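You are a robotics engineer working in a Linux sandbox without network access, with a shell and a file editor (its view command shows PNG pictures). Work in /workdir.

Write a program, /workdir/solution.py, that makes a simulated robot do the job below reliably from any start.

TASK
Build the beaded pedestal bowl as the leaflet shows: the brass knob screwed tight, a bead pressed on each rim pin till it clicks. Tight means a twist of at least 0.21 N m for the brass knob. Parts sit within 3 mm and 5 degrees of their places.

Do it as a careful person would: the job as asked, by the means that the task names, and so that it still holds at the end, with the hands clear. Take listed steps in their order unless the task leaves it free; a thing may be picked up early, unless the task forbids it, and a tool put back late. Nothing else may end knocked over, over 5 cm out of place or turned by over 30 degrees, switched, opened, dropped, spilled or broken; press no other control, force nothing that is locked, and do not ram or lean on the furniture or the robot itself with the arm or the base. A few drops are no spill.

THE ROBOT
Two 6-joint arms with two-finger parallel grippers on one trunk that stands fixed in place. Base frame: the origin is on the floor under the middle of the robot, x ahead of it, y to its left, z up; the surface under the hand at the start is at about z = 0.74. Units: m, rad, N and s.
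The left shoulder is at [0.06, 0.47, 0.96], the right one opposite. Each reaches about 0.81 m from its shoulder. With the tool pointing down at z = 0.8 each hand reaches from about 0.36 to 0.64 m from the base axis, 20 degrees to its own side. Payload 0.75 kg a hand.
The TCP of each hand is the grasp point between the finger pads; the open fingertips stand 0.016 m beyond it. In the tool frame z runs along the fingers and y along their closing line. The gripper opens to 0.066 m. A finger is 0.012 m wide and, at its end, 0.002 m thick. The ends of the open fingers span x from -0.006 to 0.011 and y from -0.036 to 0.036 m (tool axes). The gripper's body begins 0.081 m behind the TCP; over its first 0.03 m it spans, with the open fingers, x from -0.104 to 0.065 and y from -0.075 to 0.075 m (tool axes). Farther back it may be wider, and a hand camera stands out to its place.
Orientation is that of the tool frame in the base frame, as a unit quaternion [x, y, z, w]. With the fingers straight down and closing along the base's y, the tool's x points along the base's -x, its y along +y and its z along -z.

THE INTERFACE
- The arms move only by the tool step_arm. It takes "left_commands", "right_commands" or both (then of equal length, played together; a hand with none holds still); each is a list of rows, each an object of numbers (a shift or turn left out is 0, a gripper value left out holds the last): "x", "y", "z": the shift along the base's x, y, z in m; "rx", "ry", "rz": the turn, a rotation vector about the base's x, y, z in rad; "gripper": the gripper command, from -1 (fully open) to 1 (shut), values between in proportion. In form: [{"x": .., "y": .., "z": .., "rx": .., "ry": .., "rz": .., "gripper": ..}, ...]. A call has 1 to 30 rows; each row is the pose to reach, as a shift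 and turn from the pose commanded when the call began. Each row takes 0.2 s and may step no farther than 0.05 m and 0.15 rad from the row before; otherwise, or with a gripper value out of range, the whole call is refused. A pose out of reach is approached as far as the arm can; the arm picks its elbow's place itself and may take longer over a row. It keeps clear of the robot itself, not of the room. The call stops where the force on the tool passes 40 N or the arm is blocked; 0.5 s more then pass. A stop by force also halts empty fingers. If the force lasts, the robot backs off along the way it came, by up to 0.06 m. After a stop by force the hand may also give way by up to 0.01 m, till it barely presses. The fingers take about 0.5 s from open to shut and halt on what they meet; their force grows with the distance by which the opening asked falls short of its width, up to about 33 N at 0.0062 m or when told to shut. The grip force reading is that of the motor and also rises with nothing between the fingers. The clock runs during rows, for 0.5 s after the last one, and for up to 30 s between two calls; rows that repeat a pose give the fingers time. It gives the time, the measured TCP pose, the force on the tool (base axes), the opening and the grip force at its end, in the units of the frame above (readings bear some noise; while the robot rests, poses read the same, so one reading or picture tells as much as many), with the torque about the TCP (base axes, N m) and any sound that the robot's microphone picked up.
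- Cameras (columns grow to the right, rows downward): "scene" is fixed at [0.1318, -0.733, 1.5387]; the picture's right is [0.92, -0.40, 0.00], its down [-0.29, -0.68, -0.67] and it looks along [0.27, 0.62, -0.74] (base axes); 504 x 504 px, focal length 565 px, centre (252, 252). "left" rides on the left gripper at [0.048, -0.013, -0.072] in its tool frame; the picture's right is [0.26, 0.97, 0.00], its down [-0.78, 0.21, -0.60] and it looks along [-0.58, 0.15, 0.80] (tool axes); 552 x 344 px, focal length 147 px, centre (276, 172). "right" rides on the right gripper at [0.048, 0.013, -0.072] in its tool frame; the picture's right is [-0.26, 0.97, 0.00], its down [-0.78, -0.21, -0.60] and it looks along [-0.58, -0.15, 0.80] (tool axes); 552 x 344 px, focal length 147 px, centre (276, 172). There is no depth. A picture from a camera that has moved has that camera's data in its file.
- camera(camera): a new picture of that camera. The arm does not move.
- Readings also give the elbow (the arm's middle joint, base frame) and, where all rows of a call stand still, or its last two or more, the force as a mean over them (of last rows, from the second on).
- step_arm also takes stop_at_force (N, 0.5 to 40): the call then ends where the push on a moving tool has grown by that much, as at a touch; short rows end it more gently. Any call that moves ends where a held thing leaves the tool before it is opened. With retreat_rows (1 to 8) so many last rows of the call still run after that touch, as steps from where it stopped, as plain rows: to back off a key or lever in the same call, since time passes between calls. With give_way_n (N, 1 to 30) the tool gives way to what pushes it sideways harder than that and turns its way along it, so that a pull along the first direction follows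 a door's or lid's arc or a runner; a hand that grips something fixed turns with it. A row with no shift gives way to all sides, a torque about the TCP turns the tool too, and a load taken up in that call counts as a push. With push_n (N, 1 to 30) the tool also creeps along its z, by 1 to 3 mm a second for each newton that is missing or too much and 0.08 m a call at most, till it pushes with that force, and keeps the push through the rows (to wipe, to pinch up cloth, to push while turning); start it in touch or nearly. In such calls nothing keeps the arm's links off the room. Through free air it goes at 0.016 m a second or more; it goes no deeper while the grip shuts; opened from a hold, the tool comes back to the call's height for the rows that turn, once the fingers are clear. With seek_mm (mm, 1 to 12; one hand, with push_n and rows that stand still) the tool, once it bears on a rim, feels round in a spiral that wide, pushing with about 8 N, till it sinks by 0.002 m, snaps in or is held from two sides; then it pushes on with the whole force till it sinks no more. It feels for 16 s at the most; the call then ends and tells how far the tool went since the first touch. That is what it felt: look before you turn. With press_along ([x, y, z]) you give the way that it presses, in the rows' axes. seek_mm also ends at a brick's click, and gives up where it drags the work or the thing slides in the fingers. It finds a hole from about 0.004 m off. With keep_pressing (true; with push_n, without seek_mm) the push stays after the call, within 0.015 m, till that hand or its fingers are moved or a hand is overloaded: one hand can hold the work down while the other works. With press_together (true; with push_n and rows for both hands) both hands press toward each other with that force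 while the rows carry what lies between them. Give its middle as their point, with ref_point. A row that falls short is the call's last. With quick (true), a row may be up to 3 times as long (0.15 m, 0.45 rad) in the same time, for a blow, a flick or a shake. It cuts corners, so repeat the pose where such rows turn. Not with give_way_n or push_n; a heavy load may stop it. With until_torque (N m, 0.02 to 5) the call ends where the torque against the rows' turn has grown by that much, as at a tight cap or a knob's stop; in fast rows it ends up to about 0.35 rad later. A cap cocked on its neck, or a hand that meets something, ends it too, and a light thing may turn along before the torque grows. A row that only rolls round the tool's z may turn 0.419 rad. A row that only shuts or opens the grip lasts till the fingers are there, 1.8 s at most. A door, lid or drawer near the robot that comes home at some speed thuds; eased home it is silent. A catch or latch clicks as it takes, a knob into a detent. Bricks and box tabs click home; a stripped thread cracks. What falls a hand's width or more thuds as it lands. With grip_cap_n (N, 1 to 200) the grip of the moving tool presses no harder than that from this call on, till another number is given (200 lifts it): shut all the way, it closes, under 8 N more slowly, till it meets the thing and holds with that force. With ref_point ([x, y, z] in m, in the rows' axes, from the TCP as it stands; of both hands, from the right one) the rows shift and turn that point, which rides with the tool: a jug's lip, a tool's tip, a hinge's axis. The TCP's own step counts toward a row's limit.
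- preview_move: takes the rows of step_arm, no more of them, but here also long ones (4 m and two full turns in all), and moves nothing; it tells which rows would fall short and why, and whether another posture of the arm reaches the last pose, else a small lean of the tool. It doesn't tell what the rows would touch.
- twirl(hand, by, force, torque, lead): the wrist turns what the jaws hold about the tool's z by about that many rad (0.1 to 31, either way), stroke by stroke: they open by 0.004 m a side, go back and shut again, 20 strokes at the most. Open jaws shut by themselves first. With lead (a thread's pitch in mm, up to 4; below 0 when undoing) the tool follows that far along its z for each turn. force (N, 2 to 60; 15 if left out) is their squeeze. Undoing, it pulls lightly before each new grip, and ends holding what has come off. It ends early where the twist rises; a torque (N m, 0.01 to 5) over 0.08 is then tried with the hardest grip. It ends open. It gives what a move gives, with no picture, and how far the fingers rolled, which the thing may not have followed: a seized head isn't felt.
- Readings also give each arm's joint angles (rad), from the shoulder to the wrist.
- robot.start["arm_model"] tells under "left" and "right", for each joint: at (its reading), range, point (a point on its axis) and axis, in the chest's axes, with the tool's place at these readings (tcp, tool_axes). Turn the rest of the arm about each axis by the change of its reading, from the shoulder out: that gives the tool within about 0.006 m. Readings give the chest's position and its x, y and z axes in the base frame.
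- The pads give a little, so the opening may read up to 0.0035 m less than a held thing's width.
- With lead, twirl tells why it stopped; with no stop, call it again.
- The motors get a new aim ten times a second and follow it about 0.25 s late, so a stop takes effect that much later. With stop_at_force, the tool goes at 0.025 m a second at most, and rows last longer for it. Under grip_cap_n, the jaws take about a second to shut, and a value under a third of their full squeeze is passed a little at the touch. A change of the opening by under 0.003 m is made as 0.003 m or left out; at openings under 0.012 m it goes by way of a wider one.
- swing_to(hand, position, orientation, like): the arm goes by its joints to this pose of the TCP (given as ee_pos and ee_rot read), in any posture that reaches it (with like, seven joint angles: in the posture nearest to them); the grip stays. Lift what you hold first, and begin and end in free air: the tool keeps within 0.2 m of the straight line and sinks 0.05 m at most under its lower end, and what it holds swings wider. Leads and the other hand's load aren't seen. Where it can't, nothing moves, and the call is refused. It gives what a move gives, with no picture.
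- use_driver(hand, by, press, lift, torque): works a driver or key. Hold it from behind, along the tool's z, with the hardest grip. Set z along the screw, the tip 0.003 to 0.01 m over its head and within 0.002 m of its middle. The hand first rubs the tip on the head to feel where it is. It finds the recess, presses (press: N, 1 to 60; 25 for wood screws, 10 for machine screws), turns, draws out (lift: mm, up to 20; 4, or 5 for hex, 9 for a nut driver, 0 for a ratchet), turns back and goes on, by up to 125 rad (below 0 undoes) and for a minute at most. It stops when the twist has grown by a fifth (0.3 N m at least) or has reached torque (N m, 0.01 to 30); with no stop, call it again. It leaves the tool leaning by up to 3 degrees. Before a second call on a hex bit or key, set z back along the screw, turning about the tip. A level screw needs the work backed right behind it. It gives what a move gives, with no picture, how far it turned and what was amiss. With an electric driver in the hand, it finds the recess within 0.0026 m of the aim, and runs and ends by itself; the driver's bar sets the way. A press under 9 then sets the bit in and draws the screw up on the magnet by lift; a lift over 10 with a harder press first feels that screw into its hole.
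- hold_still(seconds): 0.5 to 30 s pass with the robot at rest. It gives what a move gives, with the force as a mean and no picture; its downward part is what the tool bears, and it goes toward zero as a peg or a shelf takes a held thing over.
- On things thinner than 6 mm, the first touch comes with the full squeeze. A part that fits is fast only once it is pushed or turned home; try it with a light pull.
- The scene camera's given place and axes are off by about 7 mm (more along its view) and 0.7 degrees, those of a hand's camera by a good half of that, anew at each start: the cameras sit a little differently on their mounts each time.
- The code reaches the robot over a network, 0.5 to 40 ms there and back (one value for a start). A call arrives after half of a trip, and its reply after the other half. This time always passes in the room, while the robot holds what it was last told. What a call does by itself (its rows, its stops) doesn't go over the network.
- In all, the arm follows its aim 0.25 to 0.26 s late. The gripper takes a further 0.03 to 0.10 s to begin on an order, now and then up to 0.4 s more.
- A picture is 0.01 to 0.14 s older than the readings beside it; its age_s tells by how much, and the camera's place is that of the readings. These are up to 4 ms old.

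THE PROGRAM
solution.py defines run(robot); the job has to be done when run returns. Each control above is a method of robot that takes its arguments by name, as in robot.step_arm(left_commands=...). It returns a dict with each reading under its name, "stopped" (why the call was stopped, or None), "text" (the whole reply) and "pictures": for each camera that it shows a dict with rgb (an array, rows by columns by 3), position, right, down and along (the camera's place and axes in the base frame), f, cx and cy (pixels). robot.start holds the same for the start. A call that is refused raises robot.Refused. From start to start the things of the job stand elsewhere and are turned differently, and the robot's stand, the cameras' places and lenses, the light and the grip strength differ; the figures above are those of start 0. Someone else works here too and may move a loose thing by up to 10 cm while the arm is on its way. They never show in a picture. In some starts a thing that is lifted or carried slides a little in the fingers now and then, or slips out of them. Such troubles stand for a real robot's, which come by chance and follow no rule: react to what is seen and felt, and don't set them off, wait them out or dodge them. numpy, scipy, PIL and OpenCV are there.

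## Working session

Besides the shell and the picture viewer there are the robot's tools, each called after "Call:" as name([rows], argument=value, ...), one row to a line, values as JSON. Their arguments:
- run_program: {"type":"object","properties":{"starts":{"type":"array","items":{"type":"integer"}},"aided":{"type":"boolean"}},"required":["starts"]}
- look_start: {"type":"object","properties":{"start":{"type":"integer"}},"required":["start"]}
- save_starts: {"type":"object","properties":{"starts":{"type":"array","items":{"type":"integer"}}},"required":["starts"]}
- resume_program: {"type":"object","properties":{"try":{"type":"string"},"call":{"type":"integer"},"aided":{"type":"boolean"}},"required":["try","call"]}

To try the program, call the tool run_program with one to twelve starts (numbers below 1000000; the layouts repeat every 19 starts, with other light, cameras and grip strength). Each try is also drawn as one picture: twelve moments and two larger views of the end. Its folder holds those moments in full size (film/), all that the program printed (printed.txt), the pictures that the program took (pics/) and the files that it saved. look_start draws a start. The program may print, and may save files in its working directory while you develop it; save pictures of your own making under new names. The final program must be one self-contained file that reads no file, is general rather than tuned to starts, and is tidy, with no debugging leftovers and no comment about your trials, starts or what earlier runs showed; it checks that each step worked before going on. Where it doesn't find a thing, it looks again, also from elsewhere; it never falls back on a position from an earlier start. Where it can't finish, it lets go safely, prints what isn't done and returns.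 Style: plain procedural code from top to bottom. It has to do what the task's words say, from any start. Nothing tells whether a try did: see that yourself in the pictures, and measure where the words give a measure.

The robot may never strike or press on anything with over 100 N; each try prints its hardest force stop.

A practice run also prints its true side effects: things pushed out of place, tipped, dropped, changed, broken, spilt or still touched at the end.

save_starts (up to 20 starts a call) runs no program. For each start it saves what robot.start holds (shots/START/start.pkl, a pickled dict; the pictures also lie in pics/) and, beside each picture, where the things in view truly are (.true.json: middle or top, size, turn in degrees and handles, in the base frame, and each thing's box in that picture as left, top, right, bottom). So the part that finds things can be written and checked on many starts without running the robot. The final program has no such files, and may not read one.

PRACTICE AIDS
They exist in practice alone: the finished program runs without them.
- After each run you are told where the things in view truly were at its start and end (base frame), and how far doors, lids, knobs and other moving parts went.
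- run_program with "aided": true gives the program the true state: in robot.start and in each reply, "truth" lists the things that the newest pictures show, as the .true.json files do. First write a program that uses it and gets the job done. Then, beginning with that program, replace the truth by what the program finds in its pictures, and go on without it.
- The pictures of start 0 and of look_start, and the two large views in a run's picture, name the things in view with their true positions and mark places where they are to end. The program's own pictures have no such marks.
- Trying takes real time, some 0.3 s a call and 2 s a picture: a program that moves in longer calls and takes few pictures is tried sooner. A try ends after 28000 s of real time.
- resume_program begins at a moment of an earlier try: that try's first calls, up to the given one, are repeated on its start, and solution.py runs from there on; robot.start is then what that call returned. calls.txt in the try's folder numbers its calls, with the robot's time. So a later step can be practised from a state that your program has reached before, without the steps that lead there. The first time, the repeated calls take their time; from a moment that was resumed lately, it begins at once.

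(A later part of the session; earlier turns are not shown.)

```bash
cd /workdir/dev; cat p1_core.py p2_vision.py
```

```text
"""Build the beaded pedestal bowl with the right arm.

All places are in the frame of the cutting mat (origin in the middle of its top). The mat's 20 mm grid gives the
true pose of the hand camera in every picture; the arm's joint offsets are fitted to these poses as they come in.
"""
from contextlib import suppress
from types import SimpleNamespace

import cv2
import numpy as np
from scipy.optimize import lsq_linear
from scipy.spatial.transform import Rotation

PITCH = 0.02
MAT_HALF = np.array([0.16, 0.36])
JOINTS = [0, 1, 3, 4, 5, 6]
FINE = [1, 3, 4]
PLAY = np.array([0.0017, 0.012, 0.008, 0.0025, 0.003, 0.0015])   # lag of each joint behind its aim from friction
SAG = np.array([0.0, -0.015, -0.006, 0.0, 0.0, 0.0])
STIFFNESS = np.array([240.0, 240.0, 240.0, 100.0, 100.0, 100.0])
GIVE = np.array([0.001] * 3 + [0.003] * 3)                       # how far the camera may lie from its fitted pose
OPENING, WRIST = 0.066, 0.2
UP = np.array([0.0, 0.0, 1.0])

S = SimpleNamespace()


class Trouble(Exception):
    """A step that cannot be finished."""


class Dropped(Exception):
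    """A part has slipped out of the fingers."""


# ---------------------------------------------------------------- geometry

def turn(w):
    return cv2.Rodrigues(np.asarray(w, float))[0]


def turn_of(R):
    return Rotation.from_matrix(R).as_rotvec()


def nearest_rotation(M):
    U, _, V = np.linalg.svd(M)
    return U @ V


def gap(p, R, p0, R0):
    return np.r_[p - p0, turn_of(R @ R0.T)]


def length(v):
    return float(np.linalg.norm(v))


def at_height(p, z):
    return np.array([p[0], p[1], z])


def attitude(yaw, pitch=0.0, roll=0.0):
    """Tool axes: fingers down, leaning by pitch toward the heading yaw, the camera on the near side."""
    return turn([0, 0, yaw]) @ turn([0, -pitch, 0]) @ turn([roll, 0, 0]) @ np.diag([-1.0, 1.0, -1.0])


def least_turn(a, b):
    """The smallest turn, as a vector, that takes the direction a to b."""
    axis = np.cross(a, b)
    return axis * np.arctan2(length(axis), a @ b) / max(length(axis), 1e-9)


def wrap(angle):
    return (angle + np.pi) % (2 * np.pi) - np.pi


def lean_and_yaw(R):
    lean = least_turn(-UP, R[:, 2])
    x = turn(-lean) @ R[:, 0]
    return lean, np.arctan2(-x[1], -x[0])


def heading(p):
    """Direction from the shoulder to a place."""
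    shoulder = S.theta[:3] + turn(S.theta[3:6]) @ (S.arm.point[1] - S.origin)
    return float(np.arctan2(p[1] - shoulder[1], p[0] - shoulder[0]))


# ---------------------------------------------------------------- the mat's grid

def rays(pic, uv):
    uv = np.asarray(uv, float)
    return np.concatenate([(uv - [pic['cx'], pic['cy']]) / pic['f'], np.ones(uv.shape[:-1] + (1,))], -1)


def green_mask(rgb):
    soft = cv2.GaussianBlur(rgb.astype(np.float32), (0, 0), 1.5)
    r, g, b = soft[..., 0], soft[..., 1], soft[..., 2]
    return (g - r > 0.05 * g) & (g > 50) & (g > 0.92 * b)


def grid_points(pic):
    """Rays through the middles of thin bright lines on the mat, and the lines' normals in the picture."""
    green = cv2.erode(green_mask(pic['rgb']).astype(np.uint8), np.ones((5, 5), np.uint8)) > 0
    g = cv2.GaussianBlur(np.log(pic['rgb'].astype(np.float32) @ np.float32([1, 0.5, 0.5]) + 20), (0, 0), 1.0)
    gx, gy = cv2.Sobel(g, -1, 1, 0, ksize=1) / 2, cv2.Sobel(g, -1, 0, 1, ksize=1) / 2
    xx, yy, xy = cv2.Sobel(g, -1, 2, 0, ksize=1), cv2.Sobel(g, -1, 0, 2, ksize=1), cv2.Sobel(g, -1, 1, 1, ksize=3) / 4
    angle = 0.5 * np.arctan2(-2 * cv2.GaussianBlur(xy, (0, 0), 1.2), cv2.GaussianBlur(yy - xx, (0, 0), 1.2))
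    nx, ny = np.cos(angle), np.sin(angle)
    across = xx * nx * nx + 2 * xy * nx * ny + yy * ny * ny
    t = -(gx * nx + gy * ny) / np.minimum(across, -1e-6)
    ok = green & (across < -0.007) & (np.maximum(abs(t * nx), abs(t * ny)) <= 0.52)
    ok &= abs(xx + yy - across) < -0.5 * across
    v, u = np.nonzero(ok)
    return rays(pic, np.c_[u + 0.5 + (t * nx)[ok], v + 0.5 + (t * ny)[ok]]), np.c_[nx[ok], ny[ok]]


def grid_terms(ray, normal, f, c, R):
    """Where line points meet the mat, which way their line runs, and how that changes with the camera's pose."""
    d = ray @ R.T
    down = np.maximum(-d[:, 2], 1e-3)
    a, b, h = d[:, 0] / down, d[:, 1] / down, c[2]
    gx = (R[0, :2] + a[:, None] * R[2, :2]) * (h / down / f)[:, None]
    gy = (R[1, :2] + b[:, None] * R[2, :2]) * (h / down / f)[:, None]
    sx, sy = np.hypot(*gx.T), np.hypot(*gy.T)
    ax, ay = abs((gx * normal).sum(1)) / sx, abs((gy * normal).sum(1)) / sy
    on_y = ay > ax
    one, zero = np.ones_like(a), np.zeros_like(a)
    J = np.where(on_y[:, None], np.c_[zero, one, b, h * (1 + b * b), -h * a * b, h * a],
                 np.c_[one, zero, a, h * a * b, -h * (1 + a * a), -h * b])
    per_pixel = np.where(on_y, sy, sx)
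    usable = (np.maximum(ax, ay) > 0.95) & (per_pixel < 0.0045) & (down > 0.15)
    return c[:2] + h * np.c_[a, b], on_y, J, np.hypot(0.25 * per_pixel, 0.0003), usable


def grid_fit(ray, normal, f, c0, R0, seed, spread):
    """Fit the camera's pose to the grid: from a patch round the seed outward, or with no seed to all of it at once."""
    c, R = c0.copy(), R0.copy()
    hit, on_y, J, sigma, usable = grid_terms(ray, normal, f, c, R)
    far = np.zeros(len(hit)) if seed is None else np.hypot(*(hit - hit[seed]).T)
    for k in (0, 1):
        near = usable & (far < 0.03) & (on_y == k)
        c[k] -= np.angle(np.exp(2j * np.pi * hit[near, k] / PITCH).sum()) * PITCH / (2 * np.pi)
    prior = 1 / np.array([0.02, 0.02, spread[0], spread[1], spread[1], spread[1]]) ** 2
    for reach, soft in ((0.03, 8), (0.03, 4), (0.045, 4), (0.065, 4), (0.1, 4), (0.15, 4), (0.25, 4), (1, 4), (1, 3), (1, 3), (1, 3)):
        hit, on_y, J, sigma, usable = grid_terms(ray, normal, f, c, R)
        value = np.where(on_y, hit[:, 1], hit[:, 0])
        miss = value - PITCH * np.round(value / PITCH)
        w = (usable & (far < reach)) / (1 + (miss / (soft * sigma)) ** 2) ** 2 / sigma ** 2 / 10
        H = (J * w[:, None]).T @ J + np.diag(prior)
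        step = -np.linalg.solve(H, J.T @ (w * miss) + prior * gap(c, R, c0, R0))
        c, R = c + step[:3], turn(step[3:]) @ R
    return SimpleNamespace(c=c, R=R, H=H, good=int((usable & (abs(miss) < 2.5 * sigma)).sum()), all=int(usable.sum()))


def grid_pose(pic, c0, R0, spread):
    """The camera's pose over the mat, up to whole cells of the grid; None where too little of it shows."""
    ray, normal = grid_points(pic)
    hit, on_y, _, _, usable = grid_terms(ray, normal, pic['f'], c0, R0)
    index = np.nonzero(usable)[0]
    if len(index) < 150:
        return None
    seeds = index[np.linspace(0, len(index) - 1, 60).astype(int)]
    near = (np.linalg.norm(hit[seeds, None] - hit[None], axis=2) < 0.03) & usable
    merit = np.minimum((near & on_y).sum(1), (near & ~on_y).sum(1))
    best = None
    for seed in [None, *seeds[np.argsort(-merit)][[0, 4, 8, 14, 20, 28]]]:
        fit = grid_fit(ray, normal, pic['f'], c0, R0, seed, spread)
        if best is None or fit.good > best.good:
            best = fit
        if best.good > 0.85 * best.all:
            break
    return best if best.good > 0.65 * best.all else None


def cell_votes(pic, c, R, shifts):
    """How well the mat's outline fits the green area, for shifts of the camera by whole cells."""
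    green = green_mask(pic['rgb'])[2::4, 2::4]
    soft = cv2.GaussianBlur(pic['rgb'].astype(np.float32), (0, 0), 1.5)[2::4, 2::4]
    wood = (soft[..., 0] > 0.99 * soft[..., 1]) & (soft[..., 0] > 1.05 * soft[..., 2]) & (soft[..., 0] > 90)
    v, u = np.mgrid[2:pic['rgb'].shape[0]:4, 2:pic['rgb'].shape[1]:4]
    d = rays(pic, np.stack([u, v], -1) + 0.5) @ R.T
    ok = d[..., 2] < -0.2 * np.linalg.norm(d, axis=-1)
    hit = c[:2] + c[2] * d[ok][:, :2] / -d[ok][:, 2:]
    inside = abs(hit[None] + PITCH * shifts[:, None, None]) < MAT_HALF
    return (inside[..., 0] * (green[ok] * 1.0 - wood[ok])) @ inside[..., 1].T


# ---------------------------------------------------------------- the arm's model

def read_arm_model(start):
    model, chest = start['arm_model']['right'], np.array(start['chest position'])
    axis, (low, high) = np.array(model['axis'])[JOINTS], np.array(model['range'])[JOINTS].T
    low[2] = 0.25   # the elbow stays a little bent
    return SimpleNamespace(at=np.array(model['at'])[JOINTS], point=np.array(model['point'])[JOINTS] + chest,
                           axis=axis / np.linalg.norm(axis, axis=1)[:, None], tcp=np.array(model['tcp']) + chest,
                           R=nearest_rotation(np.array(model['tool_axes']).T), low=low + 0.02, high=high - 0.02)


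def read_pose(reply, hand='right'):
    return np.array(reply[hand + '_ee_pos']), Rotation.from_quat(reply[hand + '_ee_rot']).as_matrix()


def nominal_tool(q):
    """Pose and Jacobian of the tool in the base frame, as the robot reckons them."""
    R, t, points, axes = np.eye(3), np.zeros(3), [], []
    for p, a, dq in zip(S.arm.point, S.arm.axis, q - S.arm.at):
        points.append(R @ p + t)
        axes.append(R @ a)
        Rj = turn(a * dq)
        t, R = R @ (p - Rj @ p) + t, R @ Rj
    tcp, axes = R @ S.arm.tcp + t, np.array(axes)
    return tcp, R @ S.arm.R, np.r_[np.cross(axes, tcp - np.array(points)).T, axes.T]


def fitted_tool(q):
    """The same in the mat's frame. S.theta: the mat's pose, the joints' offsets, the camera's seat."""
    p, R, J = nominal_tool(q + S.theta[6:12])
    B = turn(S.theta[3:6])
    return B @ (p - S.origin) + S.theta[:3], B @ R, np.r_[B @ J[:3], B @ J[3:]]


def true_tool(q):
    """The fitted pose with the bend that the last picture showed."""
    p, R, J = fitted_tool(q)
    return p + S.bend[:3], turn(S.bend[3:]) @ R, J


def camera_on(p, R):
    return p + R @ (S.seat[0] + S.theta[12:15]), R @ turn(S.theta[15:18]) @ S.seat[1]


def joints_for(model, p, R, q):
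    """Joint angles for a pose; out of reach, the attitude gives way before the place."""
    weight, q = np.array([1.0, 1.0, 1.0, 0.03, 0.03, 0.03]), np.clip(q, S.arm.low, S.arm.high)
    for _ in range(25):
        p0, R0, J = model(q)
        bounds = np.maximum(S.arm.low - q, -0.2), np.minimum(S.arm.high - q, 0.2)
        step = lsq_linear(J * weight[:, None], gap(p, R, p0, R0) * weight, bounds, method='bvls').x
        q = q + step
        if length(step) < 5e-4:
            break
    return q


def calibrate():
    """Fit S.theta to the camera poses seen with an unloaded hand."""
    prior = 1 / np.r_[0.04, 0.04, 0.002, 0.002, 0.002, 0.08, [0.06] * 6, [0.004] * 3, [0.008] * 3] ** 2
    for _ in range(3):
        H, g = np.diag(prior), -prior * S.theta
        for q, fix, weight in S.fixes:
            p, R, J = fitted_tool(q)
            c, Rc = camera_on(p, R)
            A = np.zeros((6, 18))
            A[:, :6] = np.eye(6)
            A[:3, 3:6] = np.cross(np.eye(3), c - S.theta[:3]).T
            A[:, 6:12] = J
            A[:3, 6:12] += np.cross(J[3:].T, c - p).T
            A[:3, 12:15] = A[3:, 15:18] = R
            miss = gap(fix.c, fix.R, c, Rc)
            W = weight / (1 + miss @ weight @ miss / 30)
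            H, g = H + A.T @ W @ A, g + A.T @ W @ miss
        S.theta = S.theta + np.linalg.solve(H, g)


def view_from(p, R, rgb):
    c, Rc = camera_on(p, R)
    return SimpleNamespace(rgb=rgb, f=S.lens.f, cx=S.lens.cx, cy=S.lens.cy, c=c, R=Rc, tool=(p, R), width=S.width)


def look(learn=False):
    """A picture from the right hand with the camera's true pose (c, R); it also corrects the tool's pose."""
    pic = S.robot.camera(camera='right')['pictures']['right']
    p, R, _ = fitted_tool(S.q)
    c0, R0 = camera_on(*true_tool(S.q)[:2])
    fix = grid_pose(pic, c0, R0, (0.008, 0.08) if len(S.fixes) < 6 else (0.003, 0.02))
    if fix is not None:
        fix.c[:2] -= PITCH * np.round((fix.c - c0)[:2] / PITCH)
        miss = gap(fix.c, fix.R, *camera_on(p, R))
    if fix is not None and (len(S.fixes) < 12 or miss @ np.linalg.solve(np.linalg.inv(fix.H) + np.diag(GIVE ** 2), miss) < 25):
        if learn:
            slack = np.diag(np.array([0.0003] * 3 + [0.001] * 3) ** 2)
            S.fixes.append((S.q, fix, np.linalg.inv(np.linalg.inv(fix.H) + slack)))
            calibrate()
            p, R, _ = fitted_tool(S.q)
        c, Rc = camera_on(p, R)
        trust = np.diag(1 / GIVE ** 2) * (0.1 if S.carried and S.carried.part is not BEAD else 1.0)
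        off = np.linalg.solve(fix.H + trust, fix.H @ gap(fix.c, fix.R, c, Rc))
        S.bend = np.r_[off[:3] + np.cross(off[3:], p - c), off[3:]]
    S.p, S.R, _ = true_tool(S.q)
    return prepare(view_from(S.p, S.R, pic['rgb']))


# ---------------------------------------------------------------- moving

def note(reply):
    """Take in the readings of a call; the pose reading is finer than that of the joints."""
    S.reply, S.width = reply, reply['right_gripper_width']
    S.clicks += 'snap' in str(reply.get('heard'))
    q = np.array(reply['right_joint angles'])[JOINTS]
    p, R, J = nominal_tool(q)
    w = np.array([1e4] * 3 + [1.2e3] * 3)
    S.q = q + np.linalg.lstsq(np.r_[J * w[:, None], 3e3 * np.eye(6)], np.r_[gap(*read_pose(reply), p, R) * w, np.zeros(6)], rcond=None)[0]
    S.p, S.R, _ = true_tool(S.q)


def check_load():
    if S.carried and S.width < 0.5 * S.carried.part.width:
        raise Dropped


def as_row(shift, gripper=None):
    row = dict(zip(('x', 'y', 'z', 'rx', 'ry', 'rz'), map(float, shift)))
    if gripper is not None:
        row['gripper'] = float(gripper)
    return row


def short_steps(last, aims):
    """The aims, with as many more between them as the longest step of a row asks for."""
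    steps = []
    for aim in aims:
        step = gap(*nominal_tool(aim)[:2], *nominal_tool(last)[:2])
        parts = int(max(length(step[:3]) / 0.045, length(step[3:]) / 0.135, abs(aim[5] - last[5]) / 0.135)) + 1
        steps += [aim] if parts == 1 else short_steps(last, np.linspace(last, aim, parts + 1)[1:])
        last = aim
    return steps


def play(aims, gripper=None, **options):
    """Send joint aims as rows of the tool's pose."""
    p0, R0, _ = nominal_tool(S.aim)
    steps = short_steps(S.aim, aims)
    for first in range(0, len(steps), 30):
        rows = [as_row(gap(*nominal_tool(aim)[:2], p0, R0), gripper) for aim in steps[first:first + 30]]
        note(S.robot.step_arm(right_commands=rows, **options))
        S.aim = steps[first:first + 30][-1]
        p0, R0, _ = nominal_tool(S.aim)
        if S.reply['stopped'] or 'out of reach' in S.reply['text'] and abs(S.aim - S.q - S.sag).max() > 0.035:
            S.aim, S.exact = S.q + S.sag, False
            break
    check_load()


def joints_along(p0, R0, q, p, R, step):
    """Joint angles along a straight line; the wrist rolls the way round that its range allows."""
    (lean0, yaw0), (lean, yaw) = lean_and_yaw(R0), lean_and_yaw(R)
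    roll = wrap(yaw - yaw0)
    end = q[5] - roll + wrap(heading(p - WRIST * R[:, 2]) - heading(p0 - WRIST * R0[:, 2]))
    roll += end - wrap(end)
    n = int(max(length(p - p0) / step, (length(lean - lean0) + abs(roll)) / (4 * step))) + 1
< truncated lines 353-514 >
...), **more):
    """A turned part; its frame is in the middle of its underside.

    profile: (radius, height) of its hull; blobs: ellipsoids (radius, half height, height) like its outline;
    solids: tubes (inner and outer radius, from, to) that contain it; tilts: the ways that it may lie, in degrees;
    rings: further edges (radius, height, facing up or down, darker inside).
    hold: the height where it is gripped; pad: where that lies in the tool's frame; width: the jaws' reading;
    pitches: leans of the tool for a grip; hole: the height of its hole's mouth; seat: its height in the bowl.
    """
    profile = np.array(profile, float)
    bulk = revolve([(r, z) for _, r, low, high in solids for z in (low, high)], 24)
    return SimpleNamespace(name=name, skin=revolve(profile), blobs=blobs, solids=solids, bulk=bulk, rings=rings, tilts=tilts,
                           radius=profile[:, 0].max(), height=profile[:, 1].max(), **more)


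RACK = shape('rack', [(0.008, 0.01)], [], [(0.0, 0.009, 0.0, 0.01)], hold=0.0)
PLINTH = shape('plinth', [(0.06, 0.001), (0.06, 0.0175)], [(0.06, 0.001, 0.0175), (0.06, 0.001, 0.001)],
               [(0.0, 0.06, 0.0, 0.018), (0.0, 0.004, 0.018, 0.111)], hold=0.009, seat=0.0)
FOOT = shape('foot', [(0.049, 0.0), (0.049, 0.002), (0.022, 0.052)], [(0.049, 0.001, 0.001), (0.022, 0.001, 0.052)],
             [(0.0, 0.049, 0.0, 0.008), (0.0, 0.042, 0.0, 0.017), (0.0, 0.033, 0.0, 0.028), (0.0, 0.026, 0.0, 0.052)],
             [(0.0037, 0.052, 1, False)],
             hold=0.045, pad=(0.002, 0.0, 0.011), width=0.045, pitches=(0, 15, -15, 30, -30), hole=0.049, seat=0.018)
COLLAR = shape('collar', ball_profile(0.02, 0.0135, 0.013), [(0.02, 0.0135, 0.013)], [(0.0, 0.02, 0.0, 0.026)],
               [(0.0037, 0.0255, 1, True)],
               hold=0.013, pad=(0.002, 0.0, 0.008), width=0.0378, pitches=(0, 15, -15, 30, -30), hole=0.0, seat=0.07)
DISH = shape('dish', [(0.0851, 0.0518), (0.0848, 0.0564)], [(0.085, 0.002, 0.054), (0.0735, 0.001, 0.056)],
             [(0.0, 0.052, 0.0, 0.005), (0.036, 0.052, 0.005, 0.015), (0.048, 0.068, 0.015, 0.035), (0.062, 0.078, 0.035, 0.05),
              (0.069, 0.086, 0.05, 0.072)],
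             [(0.0735, 0.0558, 1, False), (0.0035, 0.0042, 1, False)], hold=0.055, width=0.0066, hole=0.0, seat=0.0955)
KNOB = shape('knob', [(0.014, 0.0), (0.014, 0.015), (0.012, 0.0175), (0.007, 0.0195), (0.001, 0.02)], [(0.0145, 0.0145, 0.009)],
             [(0.0, 0.014, 0.0, 0.02)], [(0.0033, 0.0, -1, True)], (0, 90, 180),
             hold=0.011, pad=(0.002, 0.0, 0.01), width=0.0268, pitches=(0,), hole=0.0, seat=0.1)
BEAD = shape('bead', ball_profile(0.011, 0.011, 0.01), [(0.011, 0.011, 0.01)], [(0.0, 0.011, 0.0, 0.02)],
             [(0.0027, 0.019, 1, True), (0.0027, 0.001, -1, True)], (0, 30, 60, 90),
             hold=0.01, pad=(0.003, 0.0, 0.0097), width=0.0205, pitches=(-18, 18, -30, 30))
TABLE, ROD_TOP, DISH_FLOOR = -0.006, 0.111, 0.005
PIN_RING, PIN_FOOT, PIN_TOP, PIN_RADIUS, BEAD_SEAT = 0.079, 0.056, 0.071, 0.0022, 0.057
PIN_ANGLES = np.arange(12) * np.pi / 6
FINGER = np.array([(x, y, z) for z, x0, x1, y1 in ((0.017, -0.003, 0.009, 0.003), (-0.03, -0.012, 0.021, 0.026),
                                                    (-0.05, -0.016, 0.028, 0.042), (-0.066, -0.03, 0.03, 0.042),
                                                    (-0.08, -0.06, 0.025, 0.042))
                   for x in (x0, x1) for y in (0.0, y1)])


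def project(view, points):
    q = (points - view.c) @ view.R
    return view.f * q[..., :2] / np.maximum(q[..., 2:], 1e-4) + [view.cx, view.cy]


def sample(image, uv):
    uv = np.clip(uv - 0.5, -50, 5000).astype(np.float32)
    return cv2.remap(image, uv[..., 0], uv[..., 1], cv2.INTER_LINEAR)


def blot(mask, view, points, margin):
    hull = cv2.convexHull(np.clip(project(view, points), -3000, 3000).astype(np.float32)).round().astype(np.int32)
    cv2.fillConvexPoly(mask, hull, 0)
    cv2.polylines(mask, [hull], True, 0, 2 * margin + 1)


def prepare(view):
    """Add the picture as numbers, and where it is clear of the fingers."""
    view.image = view.rgb.astype(np.float32)
    view.clear = np.zeros(view.rgb.shape[:2], np.float32)
    view.clear[2:-2, 2:-2] = 1
    for side in (-1, 1):
        blot(view.clear, view, view.tool[0] + ((FINGER + [0, view.width / 2, 0]) * [1, side, 1]) @ view.tool[1].T, 1)
    return view


def outline(view, part, p, R):
    """Points on the part's silhouette and rings, their outward normals in the picture, and their kind."""
    skin = p + part.skin @ R.T
    uv = project(view, skin)
    a = np.arange(0, 2 * np.pi, np.pi / (108 if part is DISH else 36))
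    normal = np.c_[np.cos(a), np.sin(a)]
    index = (uv @ normal.T).argmax(0)
    keep = np.unique(index, return_index=True)[1]
    points, normals, kinds = [skin[index[keep]]], [normal[keep]], [np.zeros(len(keep), int)]
    for r, z, facing, dark in part.rings:
        sight = view.c - p - z * R[:, 2]
        if facing * sight @ R[:, 2] < 0.35 * length(sight):
            continue
        ring = p + revolve([(r, z)], 60 if r > 0.01 else 16) @ R.T
        uv = project(view, ring)
        along = np.roll(uv, 1, 0) - np.roll(uv, -1, 0)
        n = np.c_[along[:, 1], -along[:, 0]] / np.maximum(np.hypot(*along.T), 1e-6)[:, None]
        points.append(ring)
        normals.append(n * np.sign(((uv - uv.mean(0)) * n).sum()))
        kinds.append(np.full(len(ring), 2 if dark else 1))
    return np.concatenate(points), np.concatenate(normals), np.concatenate(kinds)


def peak(score):
    """Place (in samples, between them) and height of each row's maximum."""
    k = np.clip(score.argmax(1), 1, score.shape[1] - 2)
    a, b, c = (score[np.arange(len(k)), k + i] for i in (-1, 0, 1))
    return k + np.clip(0.5 * (a - c) / np.minimum(a - 2 * b + c, -1e-6), -1, 1), np.where((b >= a) & (b >= c), b, 0)


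def edge_offsets(view, uv, normal, kind, reach):
    """How far along its normal the picture's edge lies from each point, and how plain it is (0 to 1)."""
    t = np.arange(-reach - 1, reach + 1.01, 0.5)
    line = uv[:, None] + t[None, :, None] * normal[:, None]
    side = np.c_[-normal[:, 1], normal[:, 0]][:, None] * 0.6
    colour = (sample(view.image, line - side) + sample(view.image, line + side)) / 2
    rise = colour[:, 4:] - colour[:, :-4]
    bright = rise.mean(2)
    strength = abs(bright) + 1.5 * np.linalg.norm(rise - bright[..., None], axis=2)
    strength = np.where(kind[:, None] == 2, np.maximum(bright, 0), strength)
    place, height = peak(strength * (1 - 0.3 * (t[2:-2] / reach) ** 2))
    offset = t[2] + 0.5 * place
    seen = sample(view.clear, uv[:, None] + (offset[:, None] + [-1.5, 1.5])[..., None] * normal[:, None]).min(1) > 0.99
    return offset, np.clip((height - 5) / 20, 0, 1), seen


def pin_points(p, R, z):
    return p + np.c_[PIN_RING * np.cos(PIN_ANGLES), PIN_RING * np.sin(PIN_ANGLES), np.full(12, z)] @ R.T


def yellowness(view, uv):
    colour = sample(view.image, uv)
    return (colour[..., 0] + colour[..., 1] - 2 * colour[..., 2]) / (colour.sum(2) + 60)


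def pin_ends(view, fit):
    """How well the pins near the camera begin and end where a fit of the dish has them."""
    points = np.array([pin_points(fit.p, fit.R, z) for z in (PIN_FOOT - 0.004, PIN_FOOT, PIN_FOOT + 0.002,
                                                             PIN_TOP - 0.002, PIN_TOP, PIN_TOP + 0.004)])
    brass = np.clip((yellowness(view, project(view, points)) - 0.08) / 0.12, 0, 1)
    return np.array([-1, 1, 1, 1, 1, -1]) @ brass @ (np.linalg.norm(points[4] - view.c, axis=1) < 0.1)


def pin_offsets(view, p, R, reach):
    """The same for the sides of the pins, as yellow stripes on the dark dish."""
    base, top = pin_points(p, R, PIN_FOOT), pin_points(p, R, PIN_TOP)
    out = []
    for k in range(12):
        a, b = project(view, np.array([base[k], top[k]]))
        if (base[k] - view.c) @ view.R[:, 2] < 0.02:
            continue
        middle = (base[k] + top[k]) / 2
        n = np.array([b[1] - a[1], a[0] - b[0]]) / max(length(b - a), 1e-6)
        across = np.cross(R[:, 2], middle - view.c)
        half = abs((project(view, middle + PIN_RADIUS * across / max(length(across), 1e-9)) - project(view, middle)) @ n)
        t = np.arange(-reach, reach + 0.01, 0.5)
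        for share in (0.15, 0.5, 0.85):
            point = base[k] + share * (top[k] - base[k])
            line = project(view, point) + (t[None] + (half * np.array([-0.6, 0, 0.6, -1, 1]) + [0, 0, 0, -2, 2])[:, None])[..., None] * n
            yellow = yellowness(view, line)
            place, height = peak((yellow[:3].mean(0) - yellow[3:].max(0))[None])
            seen = sample(view.clear, line).min() > 0.99
            out.append((point, n, t[0] + 0.5 * place[0], np.clip((height[0] - 0.04) / 0.12, 0, 1), seen, 3))
    return [[np.array(column) for column in zip(*out)]] if out else []


def without(view, parts):
    """The view with these (part, p, R) blotted out."""
    view = SimpleNamespace(**{**vars(view), 'clear': view.clear.copy()})
    for part, p, R in parts:
        blot(view.clear, view, p + part.bulk @ R.T, 2)
    return view


def features(view, part, p, R, reach, beads=()):
    """A part's edge points with normal, offset, plainness, whether in sight, and kind (3: pins and the beads on them)."""
    seats = pin_points(p, R, BEAD_SEAT)[list(beads)]
    bare = without(view, [(BEAD, seat, R) for seat in seats]) if beads else view
    points, normal, kind = outline(view, part, p, R)
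    found = [[points, normal, *edge_offsets(bare, project(view, points), normal, kind, reach), kind]]
    if part is DISH:
        found += pin_offsets(bare, p, R, reach)
    for seat in seats:
        columns = [column[::3] for column in features(view, BEAD, seat, R, reach)]
        found.append(columns[:5] + [np.full(len(columns[0]), 3)])
    return [np.concatenate(column) for column in zip(*found)]


def fit_part(views, part, p0, R0, spread, axes=np.eye(3), reaches=(6, 4, 3, 2, 2), beads=()):
    """Fit a part's pose to pictures. spread: how far off its place (3, along the axes) and turn (3) may be."""
    p, R, swell = p0.copy(), R0.copy(), 0.0
    prior = np.diag(1 / np.r_[spread, 0.4] ** 2)
    prior[:3, :3] = axes @ prior[:3, :3] @ axes.T
    for reach in reaches:
        rows, misses, weights, kinds = [], [], [], []
        for view in views:
            found = features(view, part, p, R, reach, beads)
            seen = found[4] & ((found[0] - view.c) @ view.R[:, 2] > 0.02)
            points, normal, offset, quality, _, kind = (column[seen] for column in found)
            q = (points - view.c) @ view.R
            pull = np.c_[normal, -(normal * q[:, :2]).sum(1) / q[:, 2]] * (view.f / q[:, 2:]) @ view.R.T
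            rows.append(np.c_[pull, np.cross(points - p, pull), kind == 0])
            misses.append(offset - swell * (kind == 0))
            weights.append(quality)
            kinds.append(kind)
        J, miss, quality, kind = (np.concatenate(column) for column in (rows, misses, weights, kinds))
        step = np.zeros(7)
        for soft in (reach, reach / 2, max(reach / 4, 0.7), max(reach / 4, 0.7)):
            w = quality / (1 + ((miss - J @ step) / soft) ** 2) ** 2 / 0.7 ** 2
            H = (J * w[:, None]).T @ J + prior
            step = np.linalg.solve(H, J.T @ (w * miss) - prior @ np.r_[gap(p, R, p0, R0), swell])
        p, R, swell = p + step[:3], turn(step[3:6]) @ R, swell + step[6]
    agree = (abs(miss - J @ step) < 0.9) & (quality > 0.25)
    share = [agree[kind == k].mean() if (kind == k).sum() >= 6 else np.nan for k in range(4)]
    return SimpleNamespace(p=p, R=R, swell=swell, outline=share[0], ring=np.fmax(share[1], share[2]), pins=share[3],
                           count=int(agree.sum()), doubt=np.sqrt(np.diag(np.linalg.inv(H))))


def edge_field(view):
    """The picture's edges as vectors of twice their direction, of length up to 1; the grid's lines are left out."""
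    if not hasattr(view, 'edges'):
        plain = np.log(cv2.morphologyEx(view.rgb, cv2.MORPH_OPEN, np.ones((3, 3), np.uint8)).astype(np.float32) + 25)
        bright = plain.mean(2, keepdims=True)
        soft = cv2.GaussianBlur(np.concatenate([bright, 2.5 * (plain - bright)], 2), (0, 0), 1.4)
        gx, gy = cv2.Sobel(soft, -1, 1, 0) / 8, cv2.Sobel(soft, -1, 0, 1) / 8
        scale = view.clear / ((gx * gx + gy * gy).sum(2) + 0.02 ** 2)
        view.edges = np.dstack([(gx * gx - gy * gy).sum(2) * scale, 2 * (gx * gy).sum(2) * scale, view.clear])
    return view.edges


def blob_votes(view, centres, radius, half):
    """For ellipsoids at these places: how well edges follow their outlines, and what share of them is in sight."""
    size = np.float32([radius, radius, half])
    eye = (view.c - centres).astype(np.float32) / size
    far = np.linalg.norm(eye, axis=1, keepdims=True).clip(1.01)
    side = np.cross(UP.astype(np.float32), eye + np.float32(1e-5))
    side /= np.linalg.norm(side, axis=1, keepdims=True)
    rim = np.sqrt(1 - 1 / far ** 2)
    frame = np.stack([side * rim, np.cross(eye / far, side) * rim, eye / far ** 2 - eye], 1) * size @ view.R.astype(np.float32)
    a = np.arange(24) * np.pi / 12
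    x, y, z = (frame[..., i] @ np.float32([np.cos(a), np.sin(a), np.ones(24)]) for i in range(3))
    u, v = (np.float32(view.f) * w / np.maximum(z, 1e-3) for w in (x, y))
    du, dv = np.roll(u, 1, 1) - np.roll(u, -1, 1), np.roll(v, 1, 1) - np.roll(v, -1, 1)
    edge = sample(edge_field(view), np.stack([u + np.float32(view.cx), v + np.float32(view.cy)], -1))
    span = du * du + dv * dv + 1e-6
    seen = edge[..., 2] * (z > 0.03) * np.clip(np.sqrt(span) / 4, 0, 1)
    return ((edge[..., 0] * (dv * dv - du * du) - 2 * edge[..., 1] * du * dv) / span * seen).mean(1), seen.mean(1)


def ground(points):
    """The height of the mat or the table under points."""
    return np.where((abs(points[..., :2]) < MAT_HALF).all(-1), 0.0, TABLE)


def likely_places(views, part, middle, half, lift, most):
    """The places in a rectangle, so far over the ground, where the part's outline shows best in the pictures."""
    step = 0.003
    x, y = (np.arange(m - h, m + h + step, step) for m, h in zip(middle, half))
    places = np.stack(np.meshgrid(x, y, [lift], indexing='ij'), -1).reshape(-1, 3)
    places[:, 2] += ground(places)
    votes, seen = np.zeros(len(places)), np.zeros(len(places))
    for view in views:
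        for radius, half_height, height in part.blobs:
            for first in range(0, len(places), 20000):
                rows = slice(first, first + 20000)
                more = blob_votes(view, places[rows] + height * UP, radius, half_height)
                votes[rows], seen[rows] = votes[rows] + more[0], seen[rows] + more[1]
    score, out = votes / (seen + 0.7 * len(part.blobs)), []
    for _ in range(most):
        best = score.argmax()
        out.append((places[best], score[best]))
        score[np.linalg.norm(places - places[best], axis=1) < max(part.radius, 0.012)] = -1
    return out
```

```bash
cd /workdir/dev; sed -n 350,499p p1_core.py; sed -n 1,18p p2_vision.py
```

```text
    end = q[5] - roll + wrap(heading(p - WRIST * R[:, 2]) - heading(p0 - WRIST * R0[:, 2]))
    roll += end - wrap(end)
    n = int(max(length(p - p0) / step, (length(lean - lean0) + abs(roll)) / (4 * step))) + 1
    path = []
    for share in np.arange(1, n + 1) / n:
        q = joints_for(true_tool, p0 + share * (p - p0), turn(lean0 + share * (lean - lean0)) @ attitude(yaw0 + share * roll), q)
        path.append(q)
    return path


def droop(q):
    """The part of the joints' sag that comes from the hand's weight."""
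    return 6.5 * nominal_tool(q)[2][2] / STIFFNESS


def move(*poses, step=0.03, gripper=None, free=True):
    """Go through the poses in straight lines, each joint's aim led by its friction and sag. free: nothing is to be touched."""
    path = [S.q]
    for last, pose in zip(((S.p, S.R),) + poses, poses):
        path += joints_along(*last, path[-1], *pose, step)
    lead, aims = S.aim - S.q - S.sag, []
    for before, after in zip(path, path[1:]):
        lead = np.where(abs(after - before) > 0.0005, PLAY * np.sign(after - before), lead)
        aims.append(after + S.sag + droop(after) - droop(S.q) + lead)
    q0, S.sag = S.q, S.sag + droop(path[-1]) - droop(S.q)
    play(aims, gripper)
    if S.reply['stopped']:
        note(S.robot.hold_still(seconds=1))
        check_load()
        if free:
            raise Trouble('the arm was stopped on its way')
    elif free and length(true_tool(path[-1])[0] - S.p) > 0.04:
        raise Trouble('the arm cannot get there')
    elif free and abs(path[-1] - S.q).max() < 0.04:
        moved = abs(S.q - q0)
        S.sag = S.sag + np.clip(moved / 0.04, 0.1, 0.8) * (path[-1] - S.q) * (abs(path[-1] - q0) > 0.0005)


def fine_step(point, target):
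    """Turns of the shoulder and the two wrist hinges that bring a point of the tool frame to a target."""
    J, arm = true_tool(S.q)[2], S.R @ point
    step = np.zeros(6)
    step[FINE] = np.linalg.solve((J[:3] + np.cross(J[3:].T, arm).T)[:, FINE], target - S.p - arm)
    return step


def shoulder_aim(step):
    """The aim that turns the shoulder alone by a step; where it turns back it has its friction to cross first."""
    aim, way = S.aim.copy(), np.sign(step)
    aim[1] = S.q[1] + S.sag[1] + step + way * max(way * (S.aim - S.q - S.sag)[1], PLAY[1])
    return aim


def settle(target, point=np.zeros(3), within=0.0005, slack=0.0015):
    """Bring a point of the tool over a target by the wrist, which a dying shake frees from its friction."""
    for _ in range(7):
        step = fine_step(point, target)
        lift = abs(step[1]) > 2 * slack
        if not lift and length(step[3:5]) * WRIST < within:
            return
        aim, wanted = shoulder_aim(step[1]) if lift else S.aim.copy(), S.q + step
        aim[3:5] = (wanted + S.sag)[3:5]
        play([aim + np.r_[0, 0, 0, shake, shake, 0] for shake in (0.015, -0.012, 0.009, -0.006, 0.003, 0.0)])
        S.sag = S.sag + (wanted - S.q) * [0, 0, 0, 0.5, 0.5, 0]


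def sink(step):
    """Lower the tool slowly by the shoulder alone."""
    aim, rows = shoulder_aim(step), int(step / 0.004) + 1
    play([aim - np.r_[0, step * (rows - 1 - i) / rows, 0, 0, 0, 0] for i in range(rows)])


def lead_for(force):
    """How far the joints' aims must lie ahead for the tool to push with this force."""
    bend = true_tool(S.q)[2][:3].T @ force / STIFFNESS
    return bend + np.clip(bend, -PLAY / 2, PLAY / 2)


def jaws(width):
    return float(np.clip(1 - 2 * width / OPENING, -1, 1))


def set_jaws(width):
    """Open or shut to a width; 0 grips."""
    note(S.robot.step_arm(right_commands=[as_row(np.zeros(6), jaws(width))]))


def begin(robot):
    S.robot, S.arm = robot, read_arm_model(robot.start)
    S.origin, S.theta, S.bend, S.sag = np.array([0.4, -0.15, 0.745]), np.zeros(18), np.zeros(6), SAG
    S.fixes, S.things, S.beads, S.clicks = [], [], {}, 0
    S.plinth = S.dish = S.carried = S.lost = None
    pic = robot.start['pictures']['right']
    S.lens, (p, R) = SimpleNamespace(**pic), read_pose(robot.start)
    S.seat = R.T @ (pic['position'] - p), nearest_rotation(R.T @ np.array([pic['right'], pic['down'], pic['along']]).T)
    note(robot.start)
    S.aim, S.exact = S.q + S.sag, False


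def swing(p, R):
    """Go to a pose by the joints; from then on the pose that the robot aims at is known exactly."""
    aim = joints_for(true_tool, p, R, S.q) + S.sag
    p, R, _ = nominal_tool(aim)
    try:
        note(S.robot.swing_to(hand='right', position=p.tolist(), orientation=Rotation.from_matrix(R).as_quat().tolist(),
                              like=np.insert(aim, 2, 0.0).tolist()))
    except S.robot.Refused:
        return
    S.aim, S.exact = (S.q + S.sag, False) if S.reply['stopped'] else (aim, True)
    check_load()


def park_left_arm():
    p, _ = read_pose(S.reply, 'left')
    way = np.array([0.33, 0.45, 1.03]) - p
    n = int(length(way) / 0.04) + 1
    note(S.robot.step_arm(left_commands=[as_row(np.r_[way * i / n, 0, 0, 0]) for i in range(1, n + 1)]))


def find_mat():
    """Find which cell of the grid the camera is over, by the mat's outline."""
    shifts = np.arange(-6, 7)
    for x, y, z, yaw, pitch in ((-0.02, -0.2, 0.25, 0.2, -0.2), (0.0, -0.1, 0.27, 0.6, -0.2), (-0.04, -0.28, 0.22, 0.0, -0.1)):
        swing(np.array([x, y, z]), attitude(yaw, pitch))
        pic = S.robot.camera(camera='right')['pictures']['right']
        c0, R0 = camera_on(S.p, S.R)
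        fix = grid_pose(pic, c0, R0, (0.008, 0.08))
        if fix is None:
            continue
        votes = cell_votes(pic, fix.c, fix.R, shifts)
        i, j = np.unravel_index(votes.argmax(), votes.shape)
        if votes[i, j] - np.sort(votes.ravel())[-2] >= 10:
            fix.c[:2] += PITCH * shifts[[i, j]]
            S.fixes.append((S.q, fix, np.diag(1 / GIVE ** 2)))
            calibrate()
            S.p, S.R, _ = true_tool(S.q)
            return
    raise Trouble('the mat was not found')


def survey():
    """Look over the mat from many sides; this also calibrates the arm."""
    views = []
    for x, y, z, yaw, pitch, roll in ((0.0, -0.22, 0.16, -30, -10, 0), (0.02, -0.22, 0.13, 60, 0, 0), (-0.04, -0.2, 0.12, 20, 22, 0),
                                      (-0.05, -0.1, 0.15, 110, -5, 0), (-0.05, -0.05, 0.16, 40, -20, 0), (-0.06, 0.05, 0.16, 0, 0, 20),
                                      (-0.04, 0.12, 0.17, 60, 10, -15), (0.0, 0.17, 0.18, 55, 20, 0), (0.06, 0.03, 0.2, 100, 0, 0),
                                      (0.08, 0.0, 0.19, -20, 0, 0), (0.02, -0.03, 0.18, 40, 10, 0)):
        move((np.array([x, y, z]), attitude(*np.radians([yaw, pitch, roll]))))
        views.append(look(learn=True))
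    return views


# ---------------------------------------------------------------- seeing the parts

def revolve(profile, n=96):
    a = np.arange(n) * 2 * np.pi / n
    return np.concatenate([np.c_[r * np.cos(a), r * np.sin(a), np.full(n, z)] for r, z in profile])


def ball_profile(r, half_axis, half_height):
    z = half_axis * np.sin(np.linspace(-1, 1, 21) * np.arcsin(half_height / half_axis))
    return np.c_[r * np.sqrt(1 - (z / half_axis) ** 2), z + half_height]


def shape(name, profile, blobs, solids, rings=(), tilts=(0,), **more):
    """A turned part; its frame is in the middle of its underside.

    profile: (radius, height) of its hull; blobs: ellipsoids (radius, half height, height) like its outline;
```

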